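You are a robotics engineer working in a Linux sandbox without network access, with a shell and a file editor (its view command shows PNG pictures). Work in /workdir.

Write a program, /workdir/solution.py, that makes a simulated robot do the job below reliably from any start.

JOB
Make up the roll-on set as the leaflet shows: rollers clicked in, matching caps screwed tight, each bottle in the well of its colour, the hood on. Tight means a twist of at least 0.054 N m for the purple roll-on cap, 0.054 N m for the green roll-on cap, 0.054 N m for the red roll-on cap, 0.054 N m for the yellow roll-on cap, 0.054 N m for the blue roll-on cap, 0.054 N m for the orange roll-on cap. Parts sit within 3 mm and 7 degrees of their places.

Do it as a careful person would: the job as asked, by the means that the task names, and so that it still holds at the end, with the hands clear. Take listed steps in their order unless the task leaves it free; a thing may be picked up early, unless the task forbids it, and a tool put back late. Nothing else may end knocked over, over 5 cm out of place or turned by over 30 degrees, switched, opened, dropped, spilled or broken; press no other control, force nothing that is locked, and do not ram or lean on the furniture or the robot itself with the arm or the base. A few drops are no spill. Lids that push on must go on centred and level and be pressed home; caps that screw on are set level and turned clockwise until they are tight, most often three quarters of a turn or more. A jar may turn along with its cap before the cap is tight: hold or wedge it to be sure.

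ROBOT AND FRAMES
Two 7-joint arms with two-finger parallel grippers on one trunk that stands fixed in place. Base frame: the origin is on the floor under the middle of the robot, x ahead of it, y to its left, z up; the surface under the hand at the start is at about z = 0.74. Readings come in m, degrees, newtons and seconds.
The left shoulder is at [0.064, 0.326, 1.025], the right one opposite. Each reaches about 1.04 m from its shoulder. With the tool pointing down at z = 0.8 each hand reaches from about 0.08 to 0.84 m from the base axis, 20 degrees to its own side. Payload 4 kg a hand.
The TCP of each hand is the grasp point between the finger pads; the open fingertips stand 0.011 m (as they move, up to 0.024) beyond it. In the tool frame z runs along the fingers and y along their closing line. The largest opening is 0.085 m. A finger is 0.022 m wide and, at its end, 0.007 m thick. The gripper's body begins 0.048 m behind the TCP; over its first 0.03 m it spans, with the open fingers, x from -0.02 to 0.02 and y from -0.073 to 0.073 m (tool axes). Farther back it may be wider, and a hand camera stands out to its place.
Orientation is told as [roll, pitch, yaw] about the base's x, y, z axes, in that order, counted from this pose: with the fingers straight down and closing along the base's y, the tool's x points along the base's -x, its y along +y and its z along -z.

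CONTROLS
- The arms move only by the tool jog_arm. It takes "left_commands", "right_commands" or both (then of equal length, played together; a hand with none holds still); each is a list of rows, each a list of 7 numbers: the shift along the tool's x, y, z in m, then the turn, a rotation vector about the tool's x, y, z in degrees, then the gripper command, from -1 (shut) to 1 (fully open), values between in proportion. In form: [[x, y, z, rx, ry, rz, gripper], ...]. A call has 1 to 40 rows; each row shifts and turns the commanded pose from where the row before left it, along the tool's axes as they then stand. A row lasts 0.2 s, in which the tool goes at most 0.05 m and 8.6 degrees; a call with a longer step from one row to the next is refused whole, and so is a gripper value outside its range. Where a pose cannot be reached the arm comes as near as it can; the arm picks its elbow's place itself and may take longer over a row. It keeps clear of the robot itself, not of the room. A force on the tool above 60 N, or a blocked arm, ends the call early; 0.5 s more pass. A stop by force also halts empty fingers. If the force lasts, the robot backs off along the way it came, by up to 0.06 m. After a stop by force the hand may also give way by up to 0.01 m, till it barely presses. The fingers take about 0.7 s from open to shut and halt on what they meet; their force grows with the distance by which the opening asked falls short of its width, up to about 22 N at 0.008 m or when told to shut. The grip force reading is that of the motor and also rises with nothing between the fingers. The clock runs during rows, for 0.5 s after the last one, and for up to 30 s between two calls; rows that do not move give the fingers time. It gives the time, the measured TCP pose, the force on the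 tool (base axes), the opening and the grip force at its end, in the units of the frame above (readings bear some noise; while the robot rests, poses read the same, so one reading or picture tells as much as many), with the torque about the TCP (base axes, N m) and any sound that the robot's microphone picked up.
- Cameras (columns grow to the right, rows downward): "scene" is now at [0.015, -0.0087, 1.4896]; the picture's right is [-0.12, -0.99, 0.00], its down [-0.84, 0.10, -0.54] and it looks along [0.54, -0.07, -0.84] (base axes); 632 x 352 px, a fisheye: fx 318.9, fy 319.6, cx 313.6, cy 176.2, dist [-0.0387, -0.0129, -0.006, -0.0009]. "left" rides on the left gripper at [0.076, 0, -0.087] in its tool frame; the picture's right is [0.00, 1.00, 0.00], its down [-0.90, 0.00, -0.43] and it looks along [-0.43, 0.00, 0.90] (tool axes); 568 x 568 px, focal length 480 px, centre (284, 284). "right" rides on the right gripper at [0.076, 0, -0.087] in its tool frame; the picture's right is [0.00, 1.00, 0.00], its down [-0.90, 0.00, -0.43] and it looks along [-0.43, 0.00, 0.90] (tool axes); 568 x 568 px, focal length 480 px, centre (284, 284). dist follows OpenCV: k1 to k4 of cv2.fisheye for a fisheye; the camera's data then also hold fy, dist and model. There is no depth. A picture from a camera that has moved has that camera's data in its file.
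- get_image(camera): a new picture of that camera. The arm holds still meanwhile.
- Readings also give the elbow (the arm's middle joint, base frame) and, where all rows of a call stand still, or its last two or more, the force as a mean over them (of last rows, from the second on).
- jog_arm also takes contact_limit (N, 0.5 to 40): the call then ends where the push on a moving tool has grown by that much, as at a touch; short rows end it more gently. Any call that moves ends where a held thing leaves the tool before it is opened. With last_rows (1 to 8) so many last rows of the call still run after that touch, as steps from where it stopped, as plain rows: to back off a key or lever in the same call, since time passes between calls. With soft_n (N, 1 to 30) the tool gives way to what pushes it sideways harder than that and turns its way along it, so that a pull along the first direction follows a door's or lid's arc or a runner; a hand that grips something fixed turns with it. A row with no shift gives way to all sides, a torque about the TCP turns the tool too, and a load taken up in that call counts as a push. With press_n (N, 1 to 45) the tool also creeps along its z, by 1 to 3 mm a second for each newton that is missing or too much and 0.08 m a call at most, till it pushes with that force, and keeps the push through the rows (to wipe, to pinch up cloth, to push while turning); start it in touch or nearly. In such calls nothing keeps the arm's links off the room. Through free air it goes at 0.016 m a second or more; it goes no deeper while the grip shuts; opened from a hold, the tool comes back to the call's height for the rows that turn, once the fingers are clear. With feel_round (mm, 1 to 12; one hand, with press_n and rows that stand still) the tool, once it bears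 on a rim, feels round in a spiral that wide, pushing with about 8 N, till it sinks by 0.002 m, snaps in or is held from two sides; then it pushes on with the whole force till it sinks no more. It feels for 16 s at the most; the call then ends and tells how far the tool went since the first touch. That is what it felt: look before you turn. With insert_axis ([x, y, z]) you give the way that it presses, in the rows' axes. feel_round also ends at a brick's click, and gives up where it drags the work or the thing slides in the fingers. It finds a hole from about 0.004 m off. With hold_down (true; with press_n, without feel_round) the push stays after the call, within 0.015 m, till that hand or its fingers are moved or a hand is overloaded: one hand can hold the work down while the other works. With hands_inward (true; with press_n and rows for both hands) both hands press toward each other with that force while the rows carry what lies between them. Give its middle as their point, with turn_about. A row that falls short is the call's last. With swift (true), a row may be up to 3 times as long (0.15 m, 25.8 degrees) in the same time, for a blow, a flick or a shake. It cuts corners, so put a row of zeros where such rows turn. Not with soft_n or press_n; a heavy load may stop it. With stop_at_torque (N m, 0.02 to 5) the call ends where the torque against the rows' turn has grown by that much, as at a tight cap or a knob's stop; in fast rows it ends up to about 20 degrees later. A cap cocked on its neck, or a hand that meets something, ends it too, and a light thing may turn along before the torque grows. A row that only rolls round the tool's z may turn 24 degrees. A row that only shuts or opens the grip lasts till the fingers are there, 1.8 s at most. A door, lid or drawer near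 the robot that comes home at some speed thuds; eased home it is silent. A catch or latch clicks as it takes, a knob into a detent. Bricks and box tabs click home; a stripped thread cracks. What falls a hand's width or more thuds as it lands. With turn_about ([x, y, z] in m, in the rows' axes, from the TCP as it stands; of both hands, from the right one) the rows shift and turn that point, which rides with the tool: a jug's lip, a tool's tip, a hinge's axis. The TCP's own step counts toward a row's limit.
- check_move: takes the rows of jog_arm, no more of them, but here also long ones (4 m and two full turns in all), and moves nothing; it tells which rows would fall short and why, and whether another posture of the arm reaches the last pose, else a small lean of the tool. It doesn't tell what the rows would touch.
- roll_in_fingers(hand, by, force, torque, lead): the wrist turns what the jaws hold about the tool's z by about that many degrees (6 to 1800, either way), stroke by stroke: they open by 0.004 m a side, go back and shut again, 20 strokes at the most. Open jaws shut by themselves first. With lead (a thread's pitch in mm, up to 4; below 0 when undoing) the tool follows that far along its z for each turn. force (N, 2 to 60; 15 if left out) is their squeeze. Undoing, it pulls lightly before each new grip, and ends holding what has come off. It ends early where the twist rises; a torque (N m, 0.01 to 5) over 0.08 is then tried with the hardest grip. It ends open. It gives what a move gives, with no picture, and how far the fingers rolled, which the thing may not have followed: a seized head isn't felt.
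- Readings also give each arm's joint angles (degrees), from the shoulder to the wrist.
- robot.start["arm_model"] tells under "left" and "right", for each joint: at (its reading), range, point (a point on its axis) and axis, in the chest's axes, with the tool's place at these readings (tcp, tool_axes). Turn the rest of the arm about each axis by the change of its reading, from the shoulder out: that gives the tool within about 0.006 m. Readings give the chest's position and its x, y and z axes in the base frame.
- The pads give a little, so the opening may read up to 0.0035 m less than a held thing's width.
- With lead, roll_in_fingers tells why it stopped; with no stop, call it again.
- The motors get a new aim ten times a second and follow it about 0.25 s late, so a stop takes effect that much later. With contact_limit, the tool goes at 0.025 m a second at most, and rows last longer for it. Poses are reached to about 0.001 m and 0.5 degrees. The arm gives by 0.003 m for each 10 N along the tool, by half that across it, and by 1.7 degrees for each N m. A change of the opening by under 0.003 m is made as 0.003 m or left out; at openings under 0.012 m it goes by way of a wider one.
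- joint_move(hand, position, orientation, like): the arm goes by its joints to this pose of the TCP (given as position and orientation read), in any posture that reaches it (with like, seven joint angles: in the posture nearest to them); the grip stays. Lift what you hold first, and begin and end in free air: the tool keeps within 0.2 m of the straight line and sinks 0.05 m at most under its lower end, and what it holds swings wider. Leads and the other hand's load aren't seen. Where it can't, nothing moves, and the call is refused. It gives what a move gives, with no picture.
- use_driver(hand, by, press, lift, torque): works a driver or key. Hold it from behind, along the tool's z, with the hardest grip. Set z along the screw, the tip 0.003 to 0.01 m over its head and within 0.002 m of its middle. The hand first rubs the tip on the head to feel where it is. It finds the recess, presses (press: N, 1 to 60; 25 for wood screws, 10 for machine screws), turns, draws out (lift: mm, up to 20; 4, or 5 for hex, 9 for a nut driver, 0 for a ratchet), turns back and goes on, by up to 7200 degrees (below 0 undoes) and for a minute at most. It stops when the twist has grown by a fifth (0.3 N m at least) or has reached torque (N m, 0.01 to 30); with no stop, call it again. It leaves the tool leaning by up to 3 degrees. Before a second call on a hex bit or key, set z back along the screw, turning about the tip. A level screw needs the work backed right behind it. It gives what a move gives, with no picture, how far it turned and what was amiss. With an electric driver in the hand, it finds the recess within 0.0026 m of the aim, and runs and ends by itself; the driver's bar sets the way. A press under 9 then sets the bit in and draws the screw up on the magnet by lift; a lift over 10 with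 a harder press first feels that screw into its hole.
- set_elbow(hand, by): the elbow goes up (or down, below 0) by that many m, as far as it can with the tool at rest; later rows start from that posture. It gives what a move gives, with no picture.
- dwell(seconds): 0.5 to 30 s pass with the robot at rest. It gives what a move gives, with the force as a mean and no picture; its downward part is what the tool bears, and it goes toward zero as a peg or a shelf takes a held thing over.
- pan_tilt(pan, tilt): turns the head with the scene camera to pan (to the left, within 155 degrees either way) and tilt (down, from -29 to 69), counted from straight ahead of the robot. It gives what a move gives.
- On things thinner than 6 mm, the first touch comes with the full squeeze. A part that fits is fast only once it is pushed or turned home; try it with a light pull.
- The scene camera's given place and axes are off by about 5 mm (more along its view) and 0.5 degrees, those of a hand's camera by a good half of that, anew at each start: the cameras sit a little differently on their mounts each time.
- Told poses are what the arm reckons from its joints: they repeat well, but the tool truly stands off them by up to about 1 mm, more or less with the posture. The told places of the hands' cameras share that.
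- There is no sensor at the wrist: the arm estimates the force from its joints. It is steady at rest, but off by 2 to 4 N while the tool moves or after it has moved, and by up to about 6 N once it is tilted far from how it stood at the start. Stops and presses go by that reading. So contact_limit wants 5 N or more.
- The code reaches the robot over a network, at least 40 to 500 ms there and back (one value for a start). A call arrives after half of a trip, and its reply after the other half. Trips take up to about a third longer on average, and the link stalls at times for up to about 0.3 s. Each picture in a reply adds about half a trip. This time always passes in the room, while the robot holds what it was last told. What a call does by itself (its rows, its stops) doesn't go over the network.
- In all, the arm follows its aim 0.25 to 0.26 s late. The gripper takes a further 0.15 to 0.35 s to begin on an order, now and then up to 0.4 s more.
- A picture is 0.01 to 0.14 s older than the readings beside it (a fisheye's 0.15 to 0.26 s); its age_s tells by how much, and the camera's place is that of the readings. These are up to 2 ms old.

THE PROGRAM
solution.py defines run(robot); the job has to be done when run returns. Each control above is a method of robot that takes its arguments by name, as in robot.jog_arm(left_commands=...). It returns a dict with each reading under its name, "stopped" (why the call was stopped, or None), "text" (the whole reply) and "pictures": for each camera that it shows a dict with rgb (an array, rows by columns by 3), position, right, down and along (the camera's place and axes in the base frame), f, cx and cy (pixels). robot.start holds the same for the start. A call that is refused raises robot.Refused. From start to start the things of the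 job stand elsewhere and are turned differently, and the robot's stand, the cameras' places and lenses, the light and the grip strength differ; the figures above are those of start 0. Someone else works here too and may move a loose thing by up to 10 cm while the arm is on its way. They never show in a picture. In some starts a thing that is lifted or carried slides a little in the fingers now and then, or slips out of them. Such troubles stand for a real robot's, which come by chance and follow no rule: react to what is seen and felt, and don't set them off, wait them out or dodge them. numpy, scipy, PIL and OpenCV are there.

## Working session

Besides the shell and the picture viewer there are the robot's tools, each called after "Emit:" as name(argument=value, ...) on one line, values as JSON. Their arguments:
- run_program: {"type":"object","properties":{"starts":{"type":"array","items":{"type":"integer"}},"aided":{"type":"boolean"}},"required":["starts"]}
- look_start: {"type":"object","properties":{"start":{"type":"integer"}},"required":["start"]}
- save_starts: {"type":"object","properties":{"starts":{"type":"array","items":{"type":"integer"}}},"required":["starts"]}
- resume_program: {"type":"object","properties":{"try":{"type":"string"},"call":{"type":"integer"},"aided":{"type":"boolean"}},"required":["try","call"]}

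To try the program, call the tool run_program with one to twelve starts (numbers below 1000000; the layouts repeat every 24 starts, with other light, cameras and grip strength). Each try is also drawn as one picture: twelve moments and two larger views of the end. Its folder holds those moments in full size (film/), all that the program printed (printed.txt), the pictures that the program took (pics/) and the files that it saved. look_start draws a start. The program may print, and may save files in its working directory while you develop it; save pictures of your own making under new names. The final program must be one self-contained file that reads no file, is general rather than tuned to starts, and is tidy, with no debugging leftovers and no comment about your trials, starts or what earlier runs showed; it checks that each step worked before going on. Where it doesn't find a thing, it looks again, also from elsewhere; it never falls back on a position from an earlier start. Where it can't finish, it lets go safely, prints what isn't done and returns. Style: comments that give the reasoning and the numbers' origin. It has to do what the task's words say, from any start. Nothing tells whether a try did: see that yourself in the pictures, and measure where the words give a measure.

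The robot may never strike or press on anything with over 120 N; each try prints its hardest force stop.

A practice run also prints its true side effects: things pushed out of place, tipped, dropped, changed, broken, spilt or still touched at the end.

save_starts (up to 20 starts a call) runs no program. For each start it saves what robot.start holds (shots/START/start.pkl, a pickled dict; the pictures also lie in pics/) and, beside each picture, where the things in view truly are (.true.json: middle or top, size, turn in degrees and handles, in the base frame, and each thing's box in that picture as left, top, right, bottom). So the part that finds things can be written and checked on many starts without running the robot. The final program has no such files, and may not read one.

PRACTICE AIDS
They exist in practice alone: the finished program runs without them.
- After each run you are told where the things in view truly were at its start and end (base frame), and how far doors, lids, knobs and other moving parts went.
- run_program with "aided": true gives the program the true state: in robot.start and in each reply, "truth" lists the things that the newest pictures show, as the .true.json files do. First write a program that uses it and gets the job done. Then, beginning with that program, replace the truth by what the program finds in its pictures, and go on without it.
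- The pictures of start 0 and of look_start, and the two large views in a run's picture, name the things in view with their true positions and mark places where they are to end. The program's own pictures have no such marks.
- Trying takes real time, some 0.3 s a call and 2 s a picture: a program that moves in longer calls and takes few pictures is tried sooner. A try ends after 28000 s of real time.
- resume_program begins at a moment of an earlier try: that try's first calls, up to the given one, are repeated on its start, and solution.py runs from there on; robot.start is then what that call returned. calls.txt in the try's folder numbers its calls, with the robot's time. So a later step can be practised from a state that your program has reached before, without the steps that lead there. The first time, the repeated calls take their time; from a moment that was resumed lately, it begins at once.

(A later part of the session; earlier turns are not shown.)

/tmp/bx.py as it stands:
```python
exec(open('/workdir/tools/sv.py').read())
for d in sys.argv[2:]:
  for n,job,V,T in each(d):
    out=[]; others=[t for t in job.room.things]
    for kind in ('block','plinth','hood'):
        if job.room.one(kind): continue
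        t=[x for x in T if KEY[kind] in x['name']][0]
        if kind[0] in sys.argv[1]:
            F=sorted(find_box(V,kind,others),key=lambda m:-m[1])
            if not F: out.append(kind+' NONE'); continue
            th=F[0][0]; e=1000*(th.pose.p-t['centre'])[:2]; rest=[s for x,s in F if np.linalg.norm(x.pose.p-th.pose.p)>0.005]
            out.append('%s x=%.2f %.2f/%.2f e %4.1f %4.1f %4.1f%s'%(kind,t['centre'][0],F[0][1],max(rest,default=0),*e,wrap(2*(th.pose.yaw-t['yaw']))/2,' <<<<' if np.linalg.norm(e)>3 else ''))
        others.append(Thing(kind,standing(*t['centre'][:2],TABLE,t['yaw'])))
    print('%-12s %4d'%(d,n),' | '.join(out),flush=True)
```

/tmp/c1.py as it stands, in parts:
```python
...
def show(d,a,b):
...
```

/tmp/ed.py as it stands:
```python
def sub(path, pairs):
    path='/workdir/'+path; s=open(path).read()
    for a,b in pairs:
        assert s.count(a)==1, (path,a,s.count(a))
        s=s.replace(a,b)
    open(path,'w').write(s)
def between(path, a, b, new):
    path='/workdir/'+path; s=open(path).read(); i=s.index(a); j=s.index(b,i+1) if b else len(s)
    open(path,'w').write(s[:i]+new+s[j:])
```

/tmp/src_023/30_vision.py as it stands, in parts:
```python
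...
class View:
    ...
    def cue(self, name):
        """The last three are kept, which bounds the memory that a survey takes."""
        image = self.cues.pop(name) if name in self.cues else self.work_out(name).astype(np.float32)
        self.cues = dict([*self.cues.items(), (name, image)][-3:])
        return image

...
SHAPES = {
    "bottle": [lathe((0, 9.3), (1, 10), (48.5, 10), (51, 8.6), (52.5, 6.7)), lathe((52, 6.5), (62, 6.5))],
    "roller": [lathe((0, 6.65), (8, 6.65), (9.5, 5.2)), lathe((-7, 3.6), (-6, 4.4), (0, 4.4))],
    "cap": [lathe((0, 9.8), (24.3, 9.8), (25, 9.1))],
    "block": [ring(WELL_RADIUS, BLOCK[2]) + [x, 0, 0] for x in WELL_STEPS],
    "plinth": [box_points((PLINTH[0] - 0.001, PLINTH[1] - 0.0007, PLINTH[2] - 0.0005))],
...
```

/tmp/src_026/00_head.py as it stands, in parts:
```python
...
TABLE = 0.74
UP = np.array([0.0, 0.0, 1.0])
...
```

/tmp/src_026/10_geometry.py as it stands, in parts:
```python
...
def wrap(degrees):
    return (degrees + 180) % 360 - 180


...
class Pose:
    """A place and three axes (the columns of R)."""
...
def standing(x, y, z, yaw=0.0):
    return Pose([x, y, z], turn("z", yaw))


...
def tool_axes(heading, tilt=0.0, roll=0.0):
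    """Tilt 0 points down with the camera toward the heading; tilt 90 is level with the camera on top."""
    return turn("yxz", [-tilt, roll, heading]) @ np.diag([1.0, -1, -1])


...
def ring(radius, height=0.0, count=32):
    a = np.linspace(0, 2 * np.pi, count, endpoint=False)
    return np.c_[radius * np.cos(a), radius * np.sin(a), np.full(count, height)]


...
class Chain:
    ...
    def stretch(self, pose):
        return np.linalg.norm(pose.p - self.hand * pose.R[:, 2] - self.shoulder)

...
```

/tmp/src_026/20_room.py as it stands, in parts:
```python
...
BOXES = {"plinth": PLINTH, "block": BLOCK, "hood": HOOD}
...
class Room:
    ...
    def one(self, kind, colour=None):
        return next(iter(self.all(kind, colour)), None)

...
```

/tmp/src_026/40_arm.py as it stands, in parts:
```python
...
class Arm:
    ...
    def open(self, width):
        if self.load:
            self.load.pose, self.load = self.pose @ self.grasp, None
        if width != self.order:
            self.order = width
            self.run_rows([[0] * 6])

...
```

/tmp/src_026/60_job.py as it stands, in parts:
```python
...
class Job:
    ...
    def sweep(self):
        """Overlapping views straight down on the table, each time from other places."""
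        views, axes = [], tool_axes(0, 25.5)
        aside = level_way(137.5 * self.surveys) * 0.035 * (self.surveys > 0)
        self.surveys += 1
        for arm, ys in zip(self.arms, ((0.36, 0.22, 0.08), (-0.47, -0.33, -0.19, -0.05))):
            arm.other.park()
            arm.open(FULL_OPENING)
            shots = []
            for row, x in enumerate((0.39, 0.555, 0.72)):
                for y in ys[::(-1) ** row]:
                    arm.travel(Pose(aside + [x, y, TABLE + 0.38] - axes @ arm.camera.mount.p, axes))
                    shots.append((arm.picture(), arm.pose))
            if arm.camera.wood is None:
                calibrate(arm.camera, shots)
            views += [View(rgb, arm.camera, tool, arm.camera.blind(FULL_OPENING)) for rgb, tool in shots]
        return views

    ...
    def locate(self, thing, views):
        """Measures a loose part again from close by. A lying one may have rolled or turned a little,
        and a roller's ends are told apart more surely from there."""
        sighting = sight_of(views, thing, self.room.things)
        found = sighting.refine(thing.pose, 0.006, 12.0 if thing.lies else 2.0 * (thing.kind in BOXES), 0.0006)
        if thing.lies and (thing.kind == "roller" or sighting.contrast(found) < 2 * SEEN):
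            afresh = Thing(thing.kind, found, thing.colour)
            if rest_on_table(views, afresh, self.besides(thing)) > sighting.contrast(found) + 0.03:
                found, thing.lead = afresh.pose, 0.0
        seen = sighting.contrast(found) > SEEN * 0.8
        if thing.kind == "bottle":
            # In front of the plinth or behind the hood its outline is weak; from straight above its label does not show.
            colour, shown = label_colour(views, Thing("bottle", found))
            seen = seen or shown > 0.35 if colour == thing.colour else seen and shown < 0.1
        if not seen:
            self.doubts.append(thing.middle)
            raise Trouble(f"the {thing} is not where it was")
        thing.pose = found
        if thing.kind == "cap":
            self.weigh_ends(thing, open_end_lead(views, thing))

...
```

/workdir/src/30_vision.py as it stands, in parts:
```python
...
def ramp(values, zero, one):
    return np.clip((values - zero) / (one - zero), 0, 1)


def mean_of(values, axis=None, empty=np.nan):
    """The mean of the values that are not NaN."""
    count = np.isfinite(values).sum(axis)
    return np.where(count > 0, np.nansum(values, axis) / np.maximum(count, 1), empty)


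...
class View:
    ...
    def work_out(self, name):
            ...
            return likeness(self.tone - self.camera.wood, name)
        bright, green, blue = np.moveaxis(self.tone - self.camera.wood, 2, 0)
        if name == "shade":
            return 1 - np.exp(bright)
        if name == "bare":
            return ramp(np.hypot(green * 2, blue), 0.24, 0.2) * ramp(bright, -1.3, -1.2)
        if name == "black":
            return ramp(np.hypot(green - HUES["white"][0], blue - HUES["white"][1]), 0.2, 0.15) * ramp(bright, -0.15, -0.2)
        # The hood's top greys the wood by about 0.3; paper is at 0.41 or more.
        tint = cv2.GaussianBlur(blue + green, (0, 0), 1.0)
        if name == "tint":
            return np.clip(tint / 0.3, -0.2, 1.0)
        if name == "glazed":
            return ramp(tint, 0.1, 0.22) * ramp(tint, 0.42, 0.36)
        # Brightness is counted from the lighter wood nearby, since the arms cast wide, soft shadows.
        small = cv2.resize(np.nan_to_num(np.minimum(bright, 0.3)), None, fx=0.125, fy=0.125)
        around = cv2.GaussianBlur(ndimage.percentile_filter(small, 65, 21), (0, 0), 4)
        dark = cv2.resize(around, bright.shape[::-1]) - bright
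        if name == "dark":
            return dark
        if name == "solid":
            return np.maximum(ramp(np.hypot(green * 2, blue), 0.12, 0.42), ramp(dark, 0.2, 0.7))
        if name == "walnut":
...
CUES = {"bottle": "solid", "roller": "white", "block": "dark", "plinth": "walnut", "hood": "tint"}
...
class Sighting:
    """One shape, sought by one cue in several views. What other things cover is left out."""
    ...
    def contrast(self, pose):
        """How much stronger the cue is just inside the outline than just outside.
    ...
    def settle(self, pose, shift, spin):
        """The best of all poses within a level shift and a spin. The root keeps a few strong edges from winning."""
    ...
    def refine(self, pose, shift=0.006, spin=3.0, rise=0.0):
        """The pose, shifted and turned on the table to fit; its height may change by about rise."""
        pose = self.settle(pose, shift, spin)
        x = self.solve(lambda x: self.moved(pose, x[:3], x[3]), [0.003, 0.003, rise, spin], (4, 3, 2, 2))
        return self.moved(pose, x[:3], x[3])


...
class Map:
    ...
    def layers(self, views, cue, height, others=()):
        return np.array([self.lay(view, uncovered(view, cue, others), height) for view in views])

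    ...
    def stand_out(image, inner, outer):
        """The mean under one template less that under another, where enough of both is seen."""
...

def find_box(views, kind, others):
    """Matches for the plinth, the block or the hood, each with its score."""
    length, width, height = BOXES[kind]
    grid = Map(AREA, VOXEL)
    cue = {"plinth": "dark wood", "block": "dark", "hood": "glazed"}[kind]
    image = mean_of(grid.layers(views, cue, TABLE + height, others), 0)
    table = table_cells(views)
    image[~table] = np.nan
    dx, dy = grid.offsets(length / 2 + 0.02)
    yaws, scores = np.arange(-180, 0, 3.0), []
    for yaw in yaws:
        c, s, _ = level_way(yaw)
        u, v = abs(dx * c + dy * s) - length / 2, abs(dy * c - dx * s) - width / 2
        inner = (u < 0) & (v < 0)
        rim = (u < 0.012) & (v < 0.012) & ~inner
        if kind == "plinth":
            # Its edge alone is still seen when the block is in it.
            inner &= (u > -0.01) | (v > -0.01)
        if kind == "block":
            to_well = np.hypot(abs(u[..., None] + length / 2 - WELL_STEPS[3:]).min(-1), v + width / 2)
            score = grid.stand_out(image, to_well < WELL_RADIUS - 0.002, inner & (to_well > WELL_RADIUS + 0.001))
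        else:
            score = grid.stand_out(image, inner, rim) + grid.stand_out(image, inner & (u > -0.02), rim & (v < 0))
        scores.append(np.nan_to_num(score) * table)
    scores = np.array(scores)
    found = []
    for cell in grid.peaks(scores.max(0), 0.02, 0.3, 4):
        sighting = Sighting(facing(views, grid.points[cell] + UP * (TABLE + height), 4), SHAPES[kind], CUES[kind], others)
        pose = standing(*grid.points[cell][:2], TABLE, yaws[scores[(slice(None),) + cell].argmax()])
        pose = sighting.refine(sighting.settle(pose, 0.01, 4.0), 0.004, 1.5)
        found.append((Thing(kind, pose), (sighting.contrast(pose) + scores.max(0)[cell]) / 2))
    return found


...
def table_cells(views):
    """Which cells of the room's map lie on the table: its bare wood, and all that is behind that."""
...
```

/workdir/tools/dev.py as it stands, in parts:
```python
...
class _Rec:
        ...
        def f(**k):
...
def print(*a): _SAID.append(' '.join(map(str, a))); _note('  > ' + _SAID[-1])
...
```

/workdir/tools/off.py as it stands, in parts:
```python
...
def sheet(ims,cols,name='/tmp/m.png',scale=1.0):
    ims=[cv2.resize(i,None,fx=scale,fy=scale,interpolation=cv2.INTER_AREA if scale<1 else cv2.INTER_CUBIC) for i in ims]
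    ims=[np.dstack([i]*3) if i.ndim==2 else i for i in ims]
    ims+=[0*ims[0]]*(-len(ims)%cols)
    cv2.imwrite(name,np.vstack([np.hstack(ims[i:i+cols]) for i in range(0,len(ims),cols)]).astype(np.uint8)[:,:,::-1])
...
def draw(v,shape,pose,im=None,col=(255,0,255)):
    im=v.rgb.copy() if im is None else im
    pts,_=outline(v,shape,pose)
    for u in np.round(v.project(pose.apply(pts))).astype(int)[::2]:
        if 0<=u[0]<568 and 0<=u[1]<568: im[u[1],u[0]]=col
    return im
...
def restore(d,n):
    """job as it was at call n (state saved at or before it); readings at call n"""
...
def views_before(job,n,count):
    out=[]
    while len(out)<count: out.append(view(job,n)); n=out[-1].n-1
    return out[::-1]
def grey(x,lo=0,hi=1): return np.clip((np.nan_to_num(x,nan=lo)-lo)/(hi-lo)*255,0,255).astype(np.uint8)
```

View /tmp/m.png

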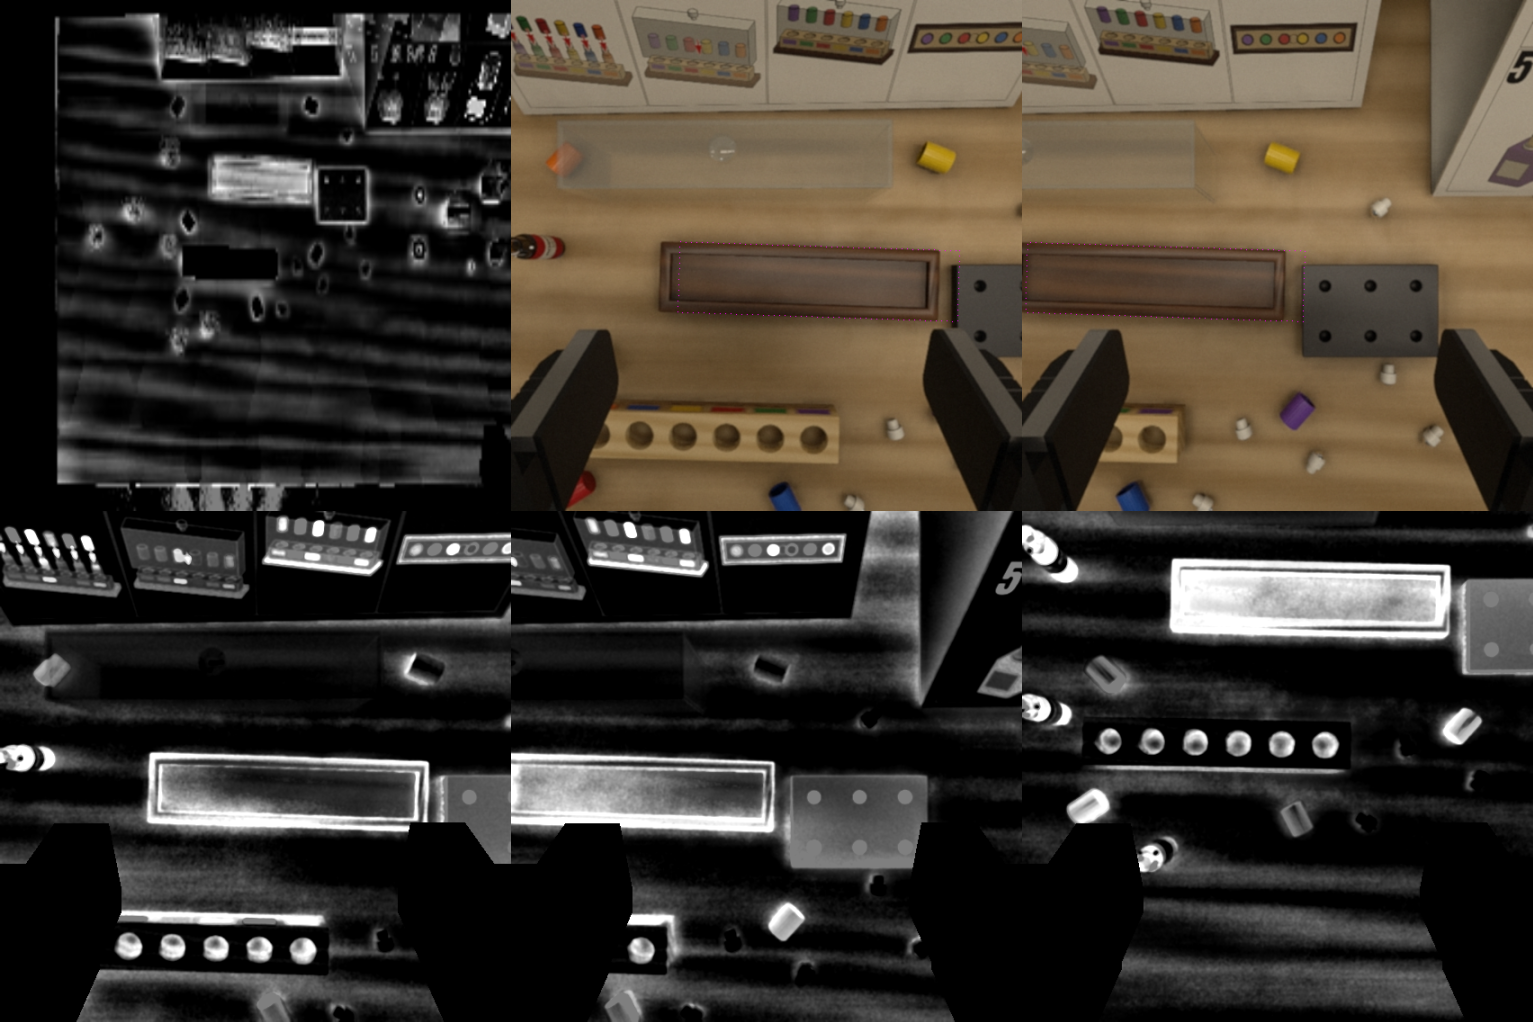

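```bash
cd /workdir && cat > /tmp/e12.py <<'EOF'
exec(open('/tmp/ed.py').read())
sub('src/30_vision.py',[("""        # The hood's top greys the wood by about 0.3; paper is at 0.41 or more.
        tint = cv2.GaussianBlur(blue + green, (0, 0), 1.0)
        if name == "tint":
            return np.clip(tint / 0.3, -0.2, 1.0)
        if name == "glazed":
            return ramp(tint, 0.1, 0.22) * ramp(tint, 0.42, 0.36)
""","""        if name == "tint":
            # The hood's top greys the wood by 0.25 to 0.5, and its walls by 0.15 less.
            return np.clip(cv2.GaussianBlur(blue + green, (0, 0), 1.0) / 0.3, -0.2, 1.7)
"""),
("""    cue = {"plinth": "dark wood", "block": "dark", "hood": "glazed"}[kind]
""","""    cue = "dark wood" if kind == "plinth" else CUES[kind]
"""),
("""        u, v = abs(dx * c + dy * s) - length / 2, abs(dy * c - dx * s) - width / 2
""","""        along, across = dx * c + dy * s, dy * c - dx * s
        u, v = abs(along) - length / 2, abs(across) - width / 2
"""),
("""        if kind == "plinth":
            # Its edge alone is still seen when the block is in it.
            inner &= (u > -0.01) | (v > -0.01)
        if kind == "block":
""","""        if kind == "block":
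"""),
("""        else:
            score = grid.stand_out(image, inner, rim) + grid.stand_out(image, inner & (u > -0.02), rim & (v < 0))
""","""        elif kind == "plinth":
            # Its edge alone is still seen when the block is in it.
            inner &= (u > -0.01) | (v > -0.01)
            score = grid.stand_out(image, inner, rim) + grid.stand_out(image, inner & (u > -0.02), rim & (v < 0))
        else:
            # Paper is as grey as the hood, so one side may not show; the other three must.
            sides = [(along * way > length / 2 - 0.02) & (v < 0) for way in (1, -1)]
            sides += [(across * way > 0) & (u < 0) for way in (1, -1)]
            steps = np.sort([np.nan_to_num(grid.stand_out(image, inner & side, rim & side)) for side in sides], 0)
            score = np.minimum(steps[1] * 1.5, steps[1:].mean(0))
"""),
("""        pose = sighting.refine(sighting.settle(pose, 0.01, 4.0), 0.004, 1.5)
""","""        # The edge of a thing beside it is easily taken for one of its short ends, so the fit has three starts.
        starts = [sighting.settle(pose + pose.R[:, 0] * shift, 0.008, 4.0) for shift in (-0.012, 0, 0.012)]
        pose = max((sighting.refine(start, 0.004, 1.5) for start in starts), key=sighting.contrast)
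""")])
EOF
python3 /tmp/e12.py; export OMP_NUM_THREADS=1
sed -i 's/for n,job,V,T in each(d):/for n,job,V,T in each(d.split(":")[0],[int(x) for x in d.split(":")[1].split(",")] if ":" in d else None):/' /tmp/bx.py
(python3 /tmp/bx.py h 026_start15 > /tmp/h1.txt &  python3 /tmp/bx.py ph 022_start9 025_start24 026_start1:0 026_start12:0 022_start8:1043 022_start6:0 > /tmp/h2.txt; wait); cat /tmp/h1.txt /tmp/h2.txt
```

```text
026_start15     0 hood x=0.83 0.59/0.50 e  1.1  1.5  0.1
026_start15   599 hood x=0.83 0.63/0.53 e -17.0 -400.2 -0.1 <<<<
026_start15   682 hood x=0.83 0.71/0.56 e -10.5 -389.6 -0.0 <<<<
026_start15   765 hood x=0.83 0.64/0.60 e -6.8 -398.0  0.0 <<<<
026_start15  1393 hood x=0.84 0.70/0.66 e  0.6  0.9 -0.5
026_start15  1640 hood x=0.84 0.67/0.58 e -13.6 -384.1 -5.0 <<<<
026_start15  1728 hood x=0.84 0.63/0.51 e -22.2 -396.5 -5.0 <<<<
026_start15  1815 hood x=0.84 0.70/0.48 e -24.3 -387.1 -5.0 <<<<
026_start15  1903 hood x=0.84 0.68/0.60 e -12.8 -377.3 -4.9 <<<<
026_start15  1990 hood x=0.84 0.66/0.65 e  0.6  0.9 -0.5
022_start9      0 plinth x=0.63 0.62/0.25 e -0.1  0.9  0.6 | hood x=0.41 0.97/0.74 e -0.0 -0.3 -0.1
022_start9    687 hood x=0.36 0.97/0.68 e  0.7  0.4  0.3
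022_start9   1362 hood x=0.36 1.09/0.61 e  0.7  0.4 -0.1
022_start9   1450 hood x=0.36 1.04/0.48 e  0.7  0.5 -0.2
022_start9   1524 hood x=0.36 1.04/0.69 e  0.5  0.2 -0.0
022_start9   1679 hood x=0.36 1.06/0.70 e  1.1  0.3 -0.1
022_start9   1764 hood x=0.36 0.85/0.45 e  0.8  0.4 -0.1
025_start24     0 plinth x=0.64 0.70/0.32 e  0.3 -0.3  0.5 | hood x=0.75 0.92/0.32 e -0.5  0.1 -0.2
026_start1:0    0 plinth x=0.70 0.67/0.36 e  0.7 -0.3  0.1 | hood x=0.79 0.93/0.60 e  0.7  0.1  0.0
026_start12:0    0 plinth x=0.67 0.77/0.36 e  0.4 -0.3  0.4 | hood x=0.77 0.91/0.53 e -0.2  0.4  0.3
022_start8:1043 1043 hood x=0.78 0.56/0.44 e  1.3 -0.6 -0.1
022_start6:0    0 plinth x=0.73 0.68/0.45 e -0.2 -0.1 -0.2 | hood x=0.83 0.68/0.38 e -0.8 -0.2 -0.1
```

```bash
cd /workdir && cat > /tmp/e13.py <<'EOF'
exec(open('/tmp/ed.py').read())
sub('src/30_vision.py',[("""    table = table_cells(views)
    image[~table] = np.nan
""","""    table = table_cells(views)
    image[~table] = np.nan
    if kind == "hood":
        # The wood under it shows through just one pane, and so is less grey than paper or the black holder.
        beneath = mean_of(grid.layers(views, cue, TABLE, others), 0, 0.0)
        table &= ndimage.median_filter(beneath, 7) < 1.25
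""")])
EOF
python3 /tmp/e13.py; export OMP_NUM_THREADS=1
sed -i "s/' <<<<' if np.linalg.norm(e)>3 else ''))/' <<<<' if np.linalg.norm(e)>3 else '')+''.join(' [%.2f %.2f %.0f: %.2f]'%(*x.pose.p[:2],x.pose.yaw,s) for x,s in F[1:2]))/" /tmp/bx.py
(python3 /tmp/bx.py h 026_start15 > /tmp/h1.txt &  python3 /tmp/bx.py h 022_start9 025_start24 026_start1:0 026_start12:0 022_start8:1043 022_start6:0 > /tmp/h2.txt; wait); cat /tmp/h1.txt /tmp/h2.txt
```

```text
026_start15     0 hood x=0.83 0.63/0.59 e -10.9 -382.5 -0.0 <<<< [0.84 -0.09 -90: 0.59]
026_start15   599 hood x=0.83 0.63/0.53 e -17.0 -400.2 -0.1 <<<< [0.81 -0.09 -90: 0.53]
026_start15   682 hood x=0.83 0.71/0.56 e -10.5 -389.6 -0.0 <<<< [0.84 -0.09 -90: 0.56]
026_start15   765 hood x=0.83 0.63/0.60 e -6.8 -398.3  0.0 <<<< [0.84 -0.09 -90: 0.60]
026_start15  1393 hood x=0.84 0.70/0.66 e  0.6  0.9 -0.5 [0.82 -0.47 -90: 0.66]
026_start15  1640 hood x=0.84 0.62/0.58 e -13.6 -384.1 -5.0 <<<< [0.84 -0.09 -85: 0.58]
026_start15  1728 hood x=0.84 0.63/0.51 e -22.2 -396.5 -5.0 <<<< [0.84 -0.09 -85: 0.51]
026_start15  1815 hood x=0.84 0.70/0.48 e -24.3 -387.1 -5.0 <<<< [0.84 -0.09 -85: 0.48]
026_start15  1903 hood x=0.84 0.60/0.43 e  0.9  0.8 -0.4 [0.88 -0.17 -87: 0.43]
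026_start15  1990 hood x=0.84 0.66/0.65 e  0.6  0.9 -0.5 [0.82 -0.47 -90: 0.65]
022_start9      0 hood x=0.41 0.97/0.74 e -0.0 -0.3 -0.1 [0.41 -0.26 -87: 0.74]
022_start9    687 hood x=0.36 0.97/0.68 e  0.7  0.4  0.3 [0.80 -0.25 -90: 0.68]
022_start9   1362 hood x=0.36 1.09/0.44 e  0.7  0.4 -0.1 [0.79 -0.27 -89: 0.44]
022_start9   1450 hood x=0.36 1.04/0.27 e  0.7  0.5 -0.2 [0.83 -0.43 -165: 0.27]
022_start9   1524 hood x=0.36 1.04/0.69 e  0.5  0.2 -0.0 [0.80 -0.24 -90: 0.69]
022_start9   1679 hood x=0.36 1.06/0.70 e  1.1  0.3 -0.1 [0.36 0.19 -90: 0.70]
022_start9   1764 hood x=0.36 0.85/0.45 e  0.8  0.4 -0.1 [0.79 -0.24 -90: 0.45]
025_start24     0 hood x=0.75 0.92/0.32 e -0.5  0.1 -0.2 [0.79 -0.14 -90: 0.32]
026_start1:0    0 hood x=0.79 0.93/0.60 e  0.7  0.1  0.0 [0.84 -0.15 -89: 0.60]
026_start12:0    0 hood x=0.77 0.91/0.53 e -0.2  0.4  0.3 [0.84 -0.23 -88: 0.53]
022_start8:1043 1043 hood x=0.78 0.56/0.44 e  1.3 -0.6 -0.1 [0.81 -0.11 -90: 0.44]
022_start6:0    0 hood x=0.83 0.68/0.38 e -0.8 -0.2 -0.1 [0.77 -0.57 -177: 0.38]
```

```bash
cd /workdir && cat > /tmp/e14.py <<'EOF'
exec(open('/tmp/ed.py').read())
sub('src/30_vision.py',[("""        beneath = mean_of(grid.layers(views, cue, TABLE, others), 0, 0.0)
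        table &= ndimage.median_filter(beneath, 7) < 1.25
""","""        opaque = ramp(mean_of(grid.layers(views, cue, TABLE, others), 0, 0.0), 1.2, 1.4).astype(np.float32)
"""),
("""            # Paper is as grey as the hood, so one side may not show; the other three must.
            sides = [(along * way > length / 2 - 0.02) & (v < 0) for way in (1, -1)]
            sides += [(across * way > 0) & (u < 0) for way in (1, -1)]
            steps = np.sort([np.nan_to_num(grid.stand_out(image, inner & side, rim & side)) for side in sides], 0)
            score = np.minimum(steps[1] * 1.5, steps[1:].mean(0))
""","""            # Its far side may be seen against a leaflet, which is as grey; both ends and the other side must show.
            ends = [(along * way > length / 2 - 0.02) & (v < 0) for way in (1, -1)]
            sides = [(across * way > 0) & (u < 0) for way in (1, -1)]
            steps = [np.nan_to_num(grid.stand_out(image, inner & part, rim & part)) for part in ends + sides]
            score = 2 * np.minimum.reduce([*steps[:2], np.maximum(*steps[2:])])
            score *= ramp(cv2.filter2D(opaque, -1, inner / inner.sum()), 0.5, 0.15)
""")])
EOF
python3 /tmp/e14.py; export OMP_NUM_THREADS=1
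(python3 /tmp/bx.py h 026_start15 > /tmp/h1.txt &  python3 /tmp/bx.py h 022_start9 025_start24 026_start1:0 026_start12:0 022_start8:1043 022_start6:0 > /tmp/h2.txt; wait); cat /tmp/h1.txt /tmp/h2.txt
```

```text
026_start15     0 hood x=0.83 0.87/0.45 e -19.1  1.6 -0.1 <<<< [0.75 -0.59 -22: 0.45]
026_start15   599 hood x=0.83 0.81/0.63 e -25.1  1.6 -0.1 <<<< [0.82 -0.49 -90: 0.63]
026_start15   682 hood x=0.83 0.85/0.39 e -19.0  0.7  0.3 <<<< [0.78 -0.57 -176: 0.39]
026_start15   765 hood x=0.83 0.89/0.37 e -14.4  1.5 -0.1 <<<< [0.77 -0.58 -7: 0.37]
026_start15  1393 hood x=0.84 1.03/0.72 e  0.6  0.9 -0.5 [0.81 -0.09 -86: 0.72]
026_start15  1640 hood x=0.84 0.85/0.51 e  0.7  0.1 -0.3 [0.76 -0.60 -27: 0.51]
026_start15  1728 hood x=0.84 0.78/0.62 e  1.0  0.6 -0.5 [0.82 -0.09 -86: 0.62]
026_start15  1815 hood x=0.84 0.72/0.70 e  1.0  0.1 -0.4 [0.82 -0.48 -90: 0.70]
026_start15  1903 hood x=0.84 0.91/0.39 e  0.9  0.8 -0.4 [0.78 -0.56 -178: 0.39]
026_start15  1990 hood x=0.84 0.97/0.68 e  0.6  0.9 -0.5 [0.82 -0.47 -90: 0.68]
022_start9      0 hood x=0.41 1.09/0.31 e -0.0 -0.3 -0.1 [0.41 -0.25 -87: 1.09]
022_start9    687 hood x=0.36 1.26/0.33 e  0.7  0.4  0.3 [0.36 0.16 -90: 1.26]
022_start9   1362 hood x=0.36 1.61/0.46 e  0.7  0.4 -0.1 [0.71 -0.52 -90: 0.46]
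022_start9   1450 hood x=0.36 1.38/0.34 e  0.7  0.5 -0.2 [0.58 -0.42 -90: 0.34]
022_start9   1524 hood x=0.36 1.48/0.62 e  0.5  0.2 -0.0 [0.36 0.13 -89: 0.62]
022_start9   1679 hood x=0.36 1.44/0.51 e  1.1  0.3 -0.1 [0.72 -0.54 -90: 0.51]
022_start9   1764 hood x=0.36 1.24/0.35 e  0.8  0.4 -0.1 [0.72 -0.49 -100: 0.35]
025_start24     0 hood x=0.75 1.21/0.33 e -0.5  0.1 -0.2 [0.66 -0.52 -39: 0.33]
026_start1:0    0 hood x=0.79 1.33/0.35 e  0.7  0.1  0.0 [0.44 0.40 -4: 0.35]
026_start12:0    0 hood x=0.77 1.12/0.36 e -0.2  0.4  0.3 [0.72 -0.57 -176: 0.36]
022_start8:1043 1043 hood x=0.78 0.86/0.32 e  1.3 -0.6 -0.1 [0.71 -0.56 -45: 0.32]
022_start6:0    0 hood x=0.83 0.95/0.35 e -0.8 -0.2 -0.1 [0.77 -0.57 -177: 0.35]
```

```bash
cd /workdir && cat > /tmp/e15.py <<'EOF'
exec(open('/tmp/ed.py').read())
sub('src/30_vision.py',[("""        # The edge of a thing beside it is easily taken for one of its short ends, so the fit has three starts.
        starts = [sighting.settle(pose + pose.R[:, 0] * shift, 0.008, 4.0) for shift in (-0.012, 0, 0.012)]
        pose = max((sighting.refine(start, 0.004, 1.5) for start in starts), key=sighting.contrast)
""","""        # The edge of a thing beside it is easily taken for one of its own, so the fit starts from all around.
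        starts = [sighting.settle(pose + pose.R @ shift, 0.008, 4.0) for shift in (0 * UP, *ring(0.014, 0, 4))]
        pose = max((sighting.refine(start, 0.004, 1.5) for start in starts), key=sighting.contrast)
""")])
EOF
python3 /tmp/e15.py; export OMP_NUM_THREADS=1
sed -i "s/out.append('%s x=%.2f %.2f\/%.2f e/out.append('c%.2f '%sight_of(facing(V,th.pose.p+UP*BOXES[kind][2],4),th,others).contrast(th.pose)+'%s x=%.2f %.2f\/%.2f e/" /tmp/bx.py
time (python3 /tmp/bx.py h 026_start15:0,599,682,765,1393 > /tmp/h1.txt &  python3 /tmp/bx.py h 026_start15:1640,1728,1815,1903,1990 > /tmp/h2.txt; wait); cat /tmp/h1.txt /tmp/h2.txt
```

```text
026_start15:0,599,682,765,1393    0 c0.31 hood x=0.83 0.89/0.46 e  1.1  1.5  0.1 [0.75 -0.60 -29: 0.46]
026_start15:0,599,682,765,1393  599 c0.30 hood x=0.83 0.81/0.62 e -25.1  1.6 -0.1 <<<< [0.82 -0.49 -90: 0.62]
026_start15:0,599,682,765,1393  682 c0.27 hood x=0.83 0.86/0.64 e  1.0  1.0  0.2 [0.82 -0.48 -90: 0.64]
026_start15:0,599,682,765,1393  765 c0.33 hood x=0.83 0.94/0.39 e  1.3  1.5  0.1 [0.78 -0.56 3: 0.39]
026_start15:0,599,682,765,1393 1393 c0.61 hood x=0.84 1.03/0.70 e  0.6  0.9 -0.5 [0.84 -0.09 -85: 0.91]
026_start15:1640,1728,1815,1903,1990 1640 c0.37 hood x=0.84 0.85/0.51 e  0.7  0.1 -0.3 [0.76 -0.60 -28: 0.51]
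026_start15:1640,1728,1815,1903,1990 1728 c0.35 hood x=0.84 0.78/0.61 e  1.0  0.6 -0.5 [0.84 -0.09 -85: 0.73]
026_start15:1640,1728,1815,1903,1990 1815 c0.30 hood x=0.84 0.72/0.70 e  1.0  0.0 -0.4 [0.84 -0.09 -85: 0.71]
026_start15:1640,1728,1815,1903,1990 1903 c0.38 hood x=0.84 0.91/0.39 e  0.9  0.8 -0.4 [0.78 -0.56 -177: 0.39]
026_start15:1640,1728,1815,1903,1990 1990 c0.61 hood x=0.84 0.97/0.68 e  0.6  0.8 -0.5 [0.82 -0.47 -90: 0.68]
real	1m29.617s
user	2m43.637s
sys	0m9.199s
```

```bash
cd /workdir && grep -n -i "hood\|!!" runs/026_start15/notes.txt | head -40
```

```text
7:  stock block(0.596,-0.027), plinth(0.704,-0.073), hood(0.816,-0.088), purple cap(0.442,-0.328L), green cap(0.518,0.031L), red cap(0.664,0.079L), yellow cap(0.828,-0.257L), blue cap(0.564,-0.404L), orange cap(0.599,0.130L), purple bottle(0.773,-0.054), green bottle(0.723,0.143), red bottle(0.714,0.209), yellow bottle(0.415,0.058), blue bottle(0.733,0.093), orange bottle(0.773,0.152), roller(0.550,-0.167L), roller(0.525,-0.453L), roller(0.790,-0.387L), roller(0.775,-0.145L), roller(0.744,-0.224L), roller(0.626,-0.281L)
102:  plan ASIDE (0.52,0.24) hood (0.816,-0.088) right (120, 20, 0) cost 2.6
103:  !! [596] the hood is not where it was
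104:  > the hood is not where it was; looking again
110:  stock hood(0.810,-0.074), purple cap(0.442,-0.328L), green cap(0.518,0.031L), red cap(0.665,0.080L), yellow cap(0.829,-0.257L), blue cap(0.564,-0.404L), orange cap(0.599,0.130L), roller(0.775,-0.146L)
112:  plan ASIDE (0.56,0.24) hood (0.810,-0.074) right (90, 20, 0) cost 4.0
113:  !! [679] the hood is not where it was
114:  > the hood is not where it was; looking again
120:  stock hood(0.816,-0.089), purple cap(0.442,-0.327L), green cap(0.518,0.030L), red cap(0.664,0.079L), yellow cap(0.828,-0.257L), blue cap(0.564,-0.403L), orange cap(0.599,0.130L), roller(0.774,-0.146L)
122:  plan ASIDE (0.56,0.24) hood (0.816,-0.089) right (90, 20, 0) cost 5.1
123:  !! [762] the hood is not where it was
124:  > the hood is not where it was; looking again
130:  stock hood(0.730,-0.605), purple cap(0.442,-0.328L), green cap(0.518,0.030L), red cap(0.664,0.080L), yellow cap(0.828,-0.257L), blue cap(0.563,-0.404L), orange cap(0.599,0.130L), roller(0.775,-0.146L)
245:  !! [1377] the yellow cap does not come tight
249:  stock hood(0.815,-0.116)
271:fit hood None  (call 1619, t=3535, real 2602, cpu 225)
273:  plan hood (0.815,-0.116) right (90, 20, 0) cost 1.8
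274:  !! [1637] the hood is not where it was
275:  > the hood is not where it was; looking again
278:  stock hood(0.829,-0.093)
279:fit hood None  (call 1714, t=3712, real 2710, cpu 239)
281:  plan hood (0.829,-0.093) right (90, 20, 0) cost 2.6
282:  !! [1725] the hood is not where it was
283:  > the hood is not where it was; looking again
286:  stock hood(0.818,-0.059)
287:fit hood None  (call 1801, t=3880, real 2805, cpu 251)
289:  plan hood (0.818,-0.059) right (90, 20, 0) cost 4.1
290:  !! [1812] the hood is not where it was
291:  > the hood is not where it was; looking again
294:  stock hood(0.816,-0.040)
295:fit hood None  (call 1889, t=4049, real 2905, cpu 265)
297:  plan hood (0.816,-0.040) right (105, 20, 0) cost 4.0
298:  !! [1900] the hood is not where it was
299:  > the hood is not where it was; looking again
302:  stock hood(0.831,-0.120)
303:fit hood None  (call 1976, t=4214, real 3005, cpu 279)
305:  plan hood (0.831,-0.120) right (120, 20, 0) cost 4.7
306:  !! [1987] the hood is not where it was
307:  > the hood is not where it was; looking again
310:  stock hood(0.698,-0.100)
```

```bash
cd /workdir && cat > /tmp/hc.py <<'EOF'
exec(open('/workdir/tools/off.py').read())
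job=restore('026_start15',596); ims=[]
for n in (596,1637,1987):
    V=views_before(job,n,2)
    t=[x for v in V for x in v.truth if 'hood' in x['name']][0]
    tp=standing(*t['centre'][:2],TABLE,t['yaw']); print(t['centre'],t['yaw'])
    S=Sighting(V,SHAPES['hood'],'tint',[]); f=S.refine(tp+np.array([0.002,0.002,0]),0.006,2.0,0.0006)
    print(S.contrast(tp),S.contrast(f),(f.p-tp.p)*1000,f.yaw-tp.yaw)
    if n!=1987:
      for v in V: ims.append(draw(v,SHAPES['hood'],f))
      ims.append(np.dstack([grey(V[0].cue('tint'),-0.2,1.7)]*3))
sheet(ims,3,scale=0.85)
EOF
OMP_NUM_THREADS=1 python3 /tmp/hc.py
```

```text
[0.835, -0.09, 0.794] -90.0
0.8211882429095798 1.1607072569183903 [0.9724 1.5401 0.5886] 0.015815512087741013
[0.844, -0.092, 0.794] -85.0
0.7242587839139704 0.8129856116039401 [-0.3174  0.9663 -0.1771] -0.43344056829887734
[0.844, -0.092, 0.794] -85.0
0.8977761391023185 1.0312589074626095 [0.4615 1.0404 0.3474] -0.43471401123473186
```

```bash
cd /workdir && cat > /tmp/hc2.py <<'EOF'
exec(open('/workdir/tools/off.py').read())
job=restore('026_start15',596)
axes=tool_axes(0,25.5)
for arm,ys in zip(job.arms,((0.36,0.22,0.08),(-0.47,-0.33,-0.19,-0.05))):
  for x in (0.72,0.755,0.78,0.8):
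    print(arm.name,x,[ (round(arm.chain.reach-arm.chain.stretch(Pose(np.array([x,y+dy,TABLE+0.38])-axes@arm.camera.mount.p,axes)),3)) for y in ys for dy in (-0.035,0.035)])
print(np.array([0,0,0.38+TABLE])-axes@arm.camera.mount.p)
EOF
OMP_NUM_THREADS=1 python3 /tmp/hc2.py
```

```text
left 0.72 [np.float64(0.169), np.float64(0.166), np.float64(0.15), np.float64(0.164), np.float64(0.1), np.float64(0.129)]
left 0.755 [np.float64(0.138), np.float64(0.135), np.float64(0.12), np.float64(0.133), np.float64(0.072), np.float64(0.1)]
left 0.78 [np.float64(0.116), np.float64(0.112), np.float64(0.098), np.float64(0.111), np.float64(0.052), np.float64(0.078)]
left 0.8 [np.float64(0.097), np.float64(0.094), np.float64(0.081), np.float64(0.093), np.float64(0.035), np.float64(0.061)]
right 0.72 [np.float64(0.145), np.float64(0.162), np.float64(0.171), np.float64(0.171), np.float64(0.162), np.float64(0.145), np.float64(0.12), np.float64(0.089)]
right 0.755 [np.float64(0.115), np.float64(0.131), np.float64(0.14), np.float64(0.139), np.float64(0.131), np.float64(0.115), np.float64(0.091), np.float64(0.061)]
right 0.78 [np.float64(0.094), np.float64(0.109), np.float64(0.117), np.float64(0.117), np.float64(0.109), np.float64(0.093), np.float64(0.07), np.float64(0.041)]
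right 0.8 [np.float64(0.076), np.float64(0.091), np.float64(0.099), np.float64(0.099), np.float64(0.091), np.float64(0.076), np.float64(0.054), np.float64(0.025)]
[-0.0313  0.0011  1.007 ]
```

```bash
cd /workdir && cat > /tmp/e16.py <<'EOF'
exec(open('/tmp/ed.py').read())
sub('src/30_vision.py',[("""        # The edge of a thing beside it is easily taken for one of its own, so the fit starts from all around.
        starts = [sighting.settle(pose + pose.R @ shift, 0.008, 4.0) for shift in (0 * UP, *ring(0.014, 0, 4))]
        pose = max((sighting.refine(start, 0.004, 1.5) for start in starts), key=sighting.contrast)
""","""        pose = fit_box(sighting, pose)
"""),
("""def find_box(views, kind, others):
""",'''def fit_box(sighting, pose):
    """A box's pose, from one that is up to 25 mm off. The edge of a thing beside it is easily taken
    for one of its own, so the fit starts from all around."""
    starts = [sighting.settle(pose + pose.R @ shift, 0.008, 4.0) for shift in (0 * UP, *ring(0.014, 0, 4))]
    return max((sighting.refine(start, 0.004, 1.5) for start in starts), key=sighting.contrast)


def find_box(views, kind, others):
''')])
sub('src/60_job.py',[("""        found = sighting.refine(thing.pose, 0.006, 12.0 if thing.lies else 2.0 * (thing.kind in BOXES), 0.0006)
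""","""        rough = fit_box(sighting, thing.pose) if thing.kind == "hood" else thing.pose
        found = sighting.refine(rough, 0.006, 12.0 if thing.lies else 2.0 * (thing.kind in BOXES), 0.0006)
"""),("(0.39, 0.555, 0.72)","(0.39, 0.565, 0.74)")])
EOF
python3 /tmp/e16.py
cat > /tmp/hc.py <<'EOF'
exec(open('/workdir/tools/off.py').read())
import re
for d in sys.argv[1:]:
  txt=open(f'/workdir/runs/{d}/notes.txt').read()
  L=None
  for n in [int(x) for x in re.findall(r'\[(\d+)\] (?:the hood is not|locate hood)',txt)]+[int(x) for x in re.findall(r'locate.*hood.*call (\d+)',txt)]:
    job=restore(d,n); V=views_before(job,n,2)
    t=[x for v in V for x in v.truth if 'hood' in x['name']][0]
    tp=standing(*t['centre'][:2],TABLE,t['yaw']); h=job.room.one('hood'); e0=(h.pose.p-tp.p)[:2]*1000
    try: job.locate(h,V); r='ok'
    except Trouble as e: r=str(e)
    print(d,n,e0,r,(h.pose.p-tp.p)*1000,wrap(2*(h.pose.yaw-tp.yaw))/2)
EOF
OMP_NUM_THREADS=1 python3 /tmp/hc.py 026_start15; grep -h "hood" runs/026_start12/notes.txt | tail -5
```

```text
026_start15 596 [-18.9804   1.5822] ok [0.9725 1.5384 0.5773] 0.01350762606647038
026_start15 679 [-25.1284  15.6086] ok [ 0.7443 18.5775  0.1589] 0.0034720464727655553
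026_start15 762 [-18.631    0.9188] ok [0.8804 1.412  0.5243] 0.0004806246249273727
026_start15 1637 [-28.6975 -23.7206] ok [  0.958  -15.5076   0.2722] -0.2910024375468794
026_start15 1725 [-14.5087  -0.707 ] ok [0.5376 1.0521 0.5592] -0.4175995048114771
026_start15 1812 [-25.9416  32.9505] ok [-2.5741 42.9025 -0.0426] -0.5003980167273028
026_start15 1900 [-28.4101  52.2458] ok [-4.0201 55.6682 -0.1303] -0.44051708519523913
026_start15 1987 [-12.6288 -27.6143] ok [0.4606 1.0404 0.3504] -0.434781548267992
026_start15 2076 [-146.3207   -7.7877] the hood is not where it was [-146.3207   -7.7877    0.    ] 89.04532164600198
  plan ASIDE (0.44,-0.44) hood (0.765,-0.068) right (120, 10, 0) cost 0.5
  locate [761] hood contrast 0.86 err [ 0.1  0.4 -9.7] yaw 0.3 tilt 0
fit hood None  (call 1411, t=2886, real 2251, cpu 190)
  plan hood (0.441,-0.440) right (150, 0, 0) cost 0.0
  locate [1429] hood contrast 0.72 err [ 0.7  0.6 -9.1] yaw 0.2 tilt 0
```

```bash
cd /workdir && tools/mk.sh; cat tools/mk.sh; cat /tmp/b4n.py; cat tools/dev.py | head -120
```

```text
built
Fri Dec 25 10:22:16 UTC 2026
#!/bin/bash
cd /workdir; cat src/*.py tools/dev.py > solution.py; python -m py_compile solution.py && echo built; date
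exec(open('/workdir/tools/sv.py').read())
if __name__=='__main__':
  for d in sys.argv[1:]:
    for n,job,V,T in each(d):
        t0=time.process_time()
        if job.room.fitted('plinth'): job.find_set(V)
        job.take_stock(V)
        bad=[(str(t),round(float(error(t,T)),1),np.round(t.middle[:2],3).tolist()) for t in job.room.things if error(t,T)>3 or error(t,T)<0 and not t.fitted]
        print(d,n,len(job.room.things),'%.0fs'%(time.process_time()-t0),bad,flush=True)


# ======================= development wrapper (never part of the final file)
import pickle as _pk, time as _tm, traceback as _tb, sys as _sys
np.set_printoptions(precision=1, suppress=True, linewidth=200)
_run = run; _T0 = _tm.time()
def _truth(r):
    T = (r.get('truth') if isinstance(r, dict) else None) or []
    return T['things'] if isinstance(T, dict) else T
class _Rec:
    def __init__(s, robot):
        s._r = robot; s.Refused = robot.Refused; s.start = robot.start; s.n = 0; s.log = open('log.pkl', 'wb'); s.truth = []; s.t = 0
        _pk.dump(('start', {}, robot.start), s.log)
    def __getattr__(s, name):
        def f(**k):
            s.n += 1
            try: r = getattr(s._r, name)(**k)
            except s.Refused as e:
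                _pk.dump((name, k, str(e)), s.log); raise
            _pk.dump((name, k, r), s.log); s.log.flush()
            if name == 'get_image': s.truth = _truth(r)
            s.t = r.get('t', s.t)
            heard = [l for l in r['text'].split('\n') if 'heard' in l]
            if r.get('stopped') and (k.get('contact_limit') or 9) > 6 or heard or name == 'roll_in_fingers':
                h = k.get('hand') or ('left' if 'left_commands' in k else 'right')
                _note('     [%d %s] %s %s z=%.4f F=%s %s' % (s.n, name, (r.get('stopped') or '')[:90], heard or '', r[h + '_position'][2], r[h + '_wrist_force'], r.get('fingers rolled', '')))
            return r
        return f
_NOTES = None
def _note(text):
    global _NOTES
    _NOTES = _NOTES or open('notes.txt', 'w')
    _NOTES.write(text + '\n'); _NOTES.flush()
_KEY = {'block': 'well block', 'roller': 'insert', 'cap': 'roll-on cap', 'bottle': 'roll-on bottle', 'hood': 'display hood', 'plinth': 'plinth'}
def _err(thing, pose=None):
    t = Thing(thing.kind, pose or thing.pose)
    c = [x for x in REC.truth if _KEY[t.kind] in x['name']]
    if not c: return ''
    x = min(c, key=lambda x: np.linalg.norm(x['centre'] - t.middle))
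    e = 1000 * (t.middle - x['centre'])
    return 'err %s' % e + (' yaw %.1f' % (wrap(2 * (t.pose.yaw - x['yaw'])) / 2) if t.kind in BOXES else ' h %.0f' % wrap(heading_of(t.pose.R[:, 2]) - x['yaw']) if t.lies and t.kind == 'cap' else '') + ' tilt %s' % x.get('tilt')
def _hook(cls, name, after=None, before=None):
    f = getattr(cls, name)
    def g(self, *a, **k):
        if before: before(self, *a, **k)
        r = f(self, *a, **k)
        if after: after(self, r, *a, **k)
        return r
    g.__name__ = name
    setattr(cls, name, g)
for _n in ('fit', 'press', 'tighten', 'survey'):
    if hasattr(Job, _n): _hook(Job, _n, before=lambda s, *a, _n=_n, **k: _note('%s %s  (call %d, t=%.0f, real %.0f, cpu %.0f)' % (_n, ' '.join(map(str, a[:2])), REC.n, REC.t, _tm.time() - _T0, _tm.process_time())))
_hook(Job, 'take_stock', lambda s, r, *a: _note('  stock ' + ', '.join('%s(%.3f,%.3f%s)' % (t, *t.middle[:2], 'L' * int(t.lies)) for t in s.room.things if not t.fitted)))
_hook(Job, 'pick_up', before=lambda s, p: _note('  plan%s %s (%.3f,%.3f) %s %s cost %.1f' % (' ASIDE (%.2f,%.2f)' % tuple(p.goal.p[:2]) if p.aside else '', p.thing, *p.thing.middle[:2], p.arm.name, (p.grip.turned, p.grip.tilt, p.grip.roll), p.cost)))
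_hook(Arm, 'feel_table', lambda s, r: _note('  table [%d] %.1f (vision %.1f)' % (REC.n, 1000 * (r - TABLE), _LAST[0])))
_LAST = [0]
_hook(Job, 'locate', lambda s, r, t, v: _LAST.__setitem__(0, 1000 * (t.pose.p[2] - TABLE - ROUND[t.kind][0] * t.lies) if t.kind in ROUND else 0))
_hook(Job, 'locate', lambda s, r, t, v: _note('  locate [%d] %s contrast %.2f %s' % (REC.n, t, sight_of(v, t, s.room.things).contrast(t.pose), _err(t))))
_VP = []; _missed = Job.missed
_oel = open_end_lead
def open_end_lead(views, cap):
    r = _oel(views, cap)
    if len(views) < 3: _note('  lead %.2f' % r)
    return r
_hook(Arm, 'view_pair', lambda s, r, *a: _VP.__setitem__(slice(None), r))
def _al(arm, tool, shape, cue, pose, others=(), rise=0.0005):
    p = _sight(arm, tool, shape, cue, pose, others, rise); r = level_motion(pose, p); kind = 'plinth' if shape is SHAPES['plinth'] else 'bottle' if shape is NECK else 'cap' if shape is SHAPES['cap'] else None
    _note('  align [%d] moved %s yaw %.2f contrast %.2f %s' % (REC.n, 1000 * (p.p - pose.p), r.yaw, Sighting(_VP, shape, cue, others).contrast(p), _err(Thing(kind, p)) if kind else _err(arm.room.one('block'), r @ arm.room.one('block').pose)))
    return p
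_sight = Job.sight; Job.sight = staticmethod(_al)
def _lk(s, r, at_load=False):
    if at_load and s.load:
        sg = sight_of([r], s.load, []); e = SLIDING @ s.grasp; f = sg.refine(e, 0.004, 10.0); d = SLIDING.inverse() @ f
        _note('  inhand [%d] w=%.4f c0 %.2f c %.2f shift %s spin %.1f | %s' % (REC.n, s.width, sg.contrast(e), sg.contrast(f), 1000 * (d.apply(sg.middle) - s.grasp.apply(sg.middle)), wrap(heading_of((f.R @ e.R.T)[:, 0])), _err(s.load, s.pose @ s.grasp)))
_hook(Arm, 'look', _lk)
_hook(Job, 'missed', before=lambda s, v: _note('  missed %s' % [str(t) for t in _missed(s, v)]))
_td = Job.touch_down
def _tdn(arm, tool, *a):
    r = _td(arm, tool, *a); _note('  down [%d] %.1f' % (REC.n, 1000 * r)); return r
Job.touch_down = staticmethod(_tdn)
_hook(Job, 'lower', lambda s, r, arm, goal, *a: _note('  lowered [%d] %s' % (REC.n, 1000 * (arm.pose.p - (goal @ arm.grasp.inverse()).p))))
_ti = Trouble.__init__
def _tr(self, *a): _note('  !! [%d] %s' % (REC.n, a[0])); _ti(self, *a)
Trouble.__init__ = _tr
def _state(job):
    return dict(things=job.room.things, foreign=job.room.foreign, table=job.room.table, wells=job.wells, cams=[(a.camera.mount.p, a.camera.mount.R, a.camera.wood) for a in job.arms])
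def _save(job, *a, **k):
    st = _state(job); st['things'] = [dict(t.__dict__, pose=(t.pose.p, t.pose.R)) for t in st['things']]
    if _save.last is not st['foreign']: _save.last = st['foreign']; _save.n = REC.n; np.save('foreign%d.npy' % REC.n, st['foreign'].astype(np.float16))
    st['foreign'] = 'foreign%d.npy' % _save.n
    _pk.dump(st, open('state%d.pkl' % REC.n, 'wb'))
_save.last = None
for _n in ('fit', 'press', 'tighten'): _hook(Job, _n, before=_save)
def _restore(job, path):
    st = _pk.load(open(path, 'rb')); room = job.room
    for d in st['things']:
        t = Thing(d['kind'], None); t.__dict__.update(d); t.pose = Pose(*d['pose']); room.things.append(t)
    room.foreign = np.load(path.rsplit('/', 1)[0] + '/' + st['foreign']).astype(np.float32); room.table = st['table']; job.wells = st['wells']
    for a, (p, R, w) in zip(job.arms, st['cams']): a.camera.mount = Pose(p, R); a.camera.wood = w
_SAID = []
_print = print
def print(*a): _SAID.append(' '.join(map(str, a))); _note('  > ' + _SAID[-1])
def run(robot):
    global REC
    REC = _Rec(robot)
    try: _run(REC)
    except Exception: _note(_tb.format_exc()); _print(_tb.format_exc()[-200:])
    _print('calls', REC.n, '|', ' | '.join([x[:40] for x in _SAID if 'not done' not in x][:6] + [x for x in _SAID if 'not done' in x][:1]))
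```

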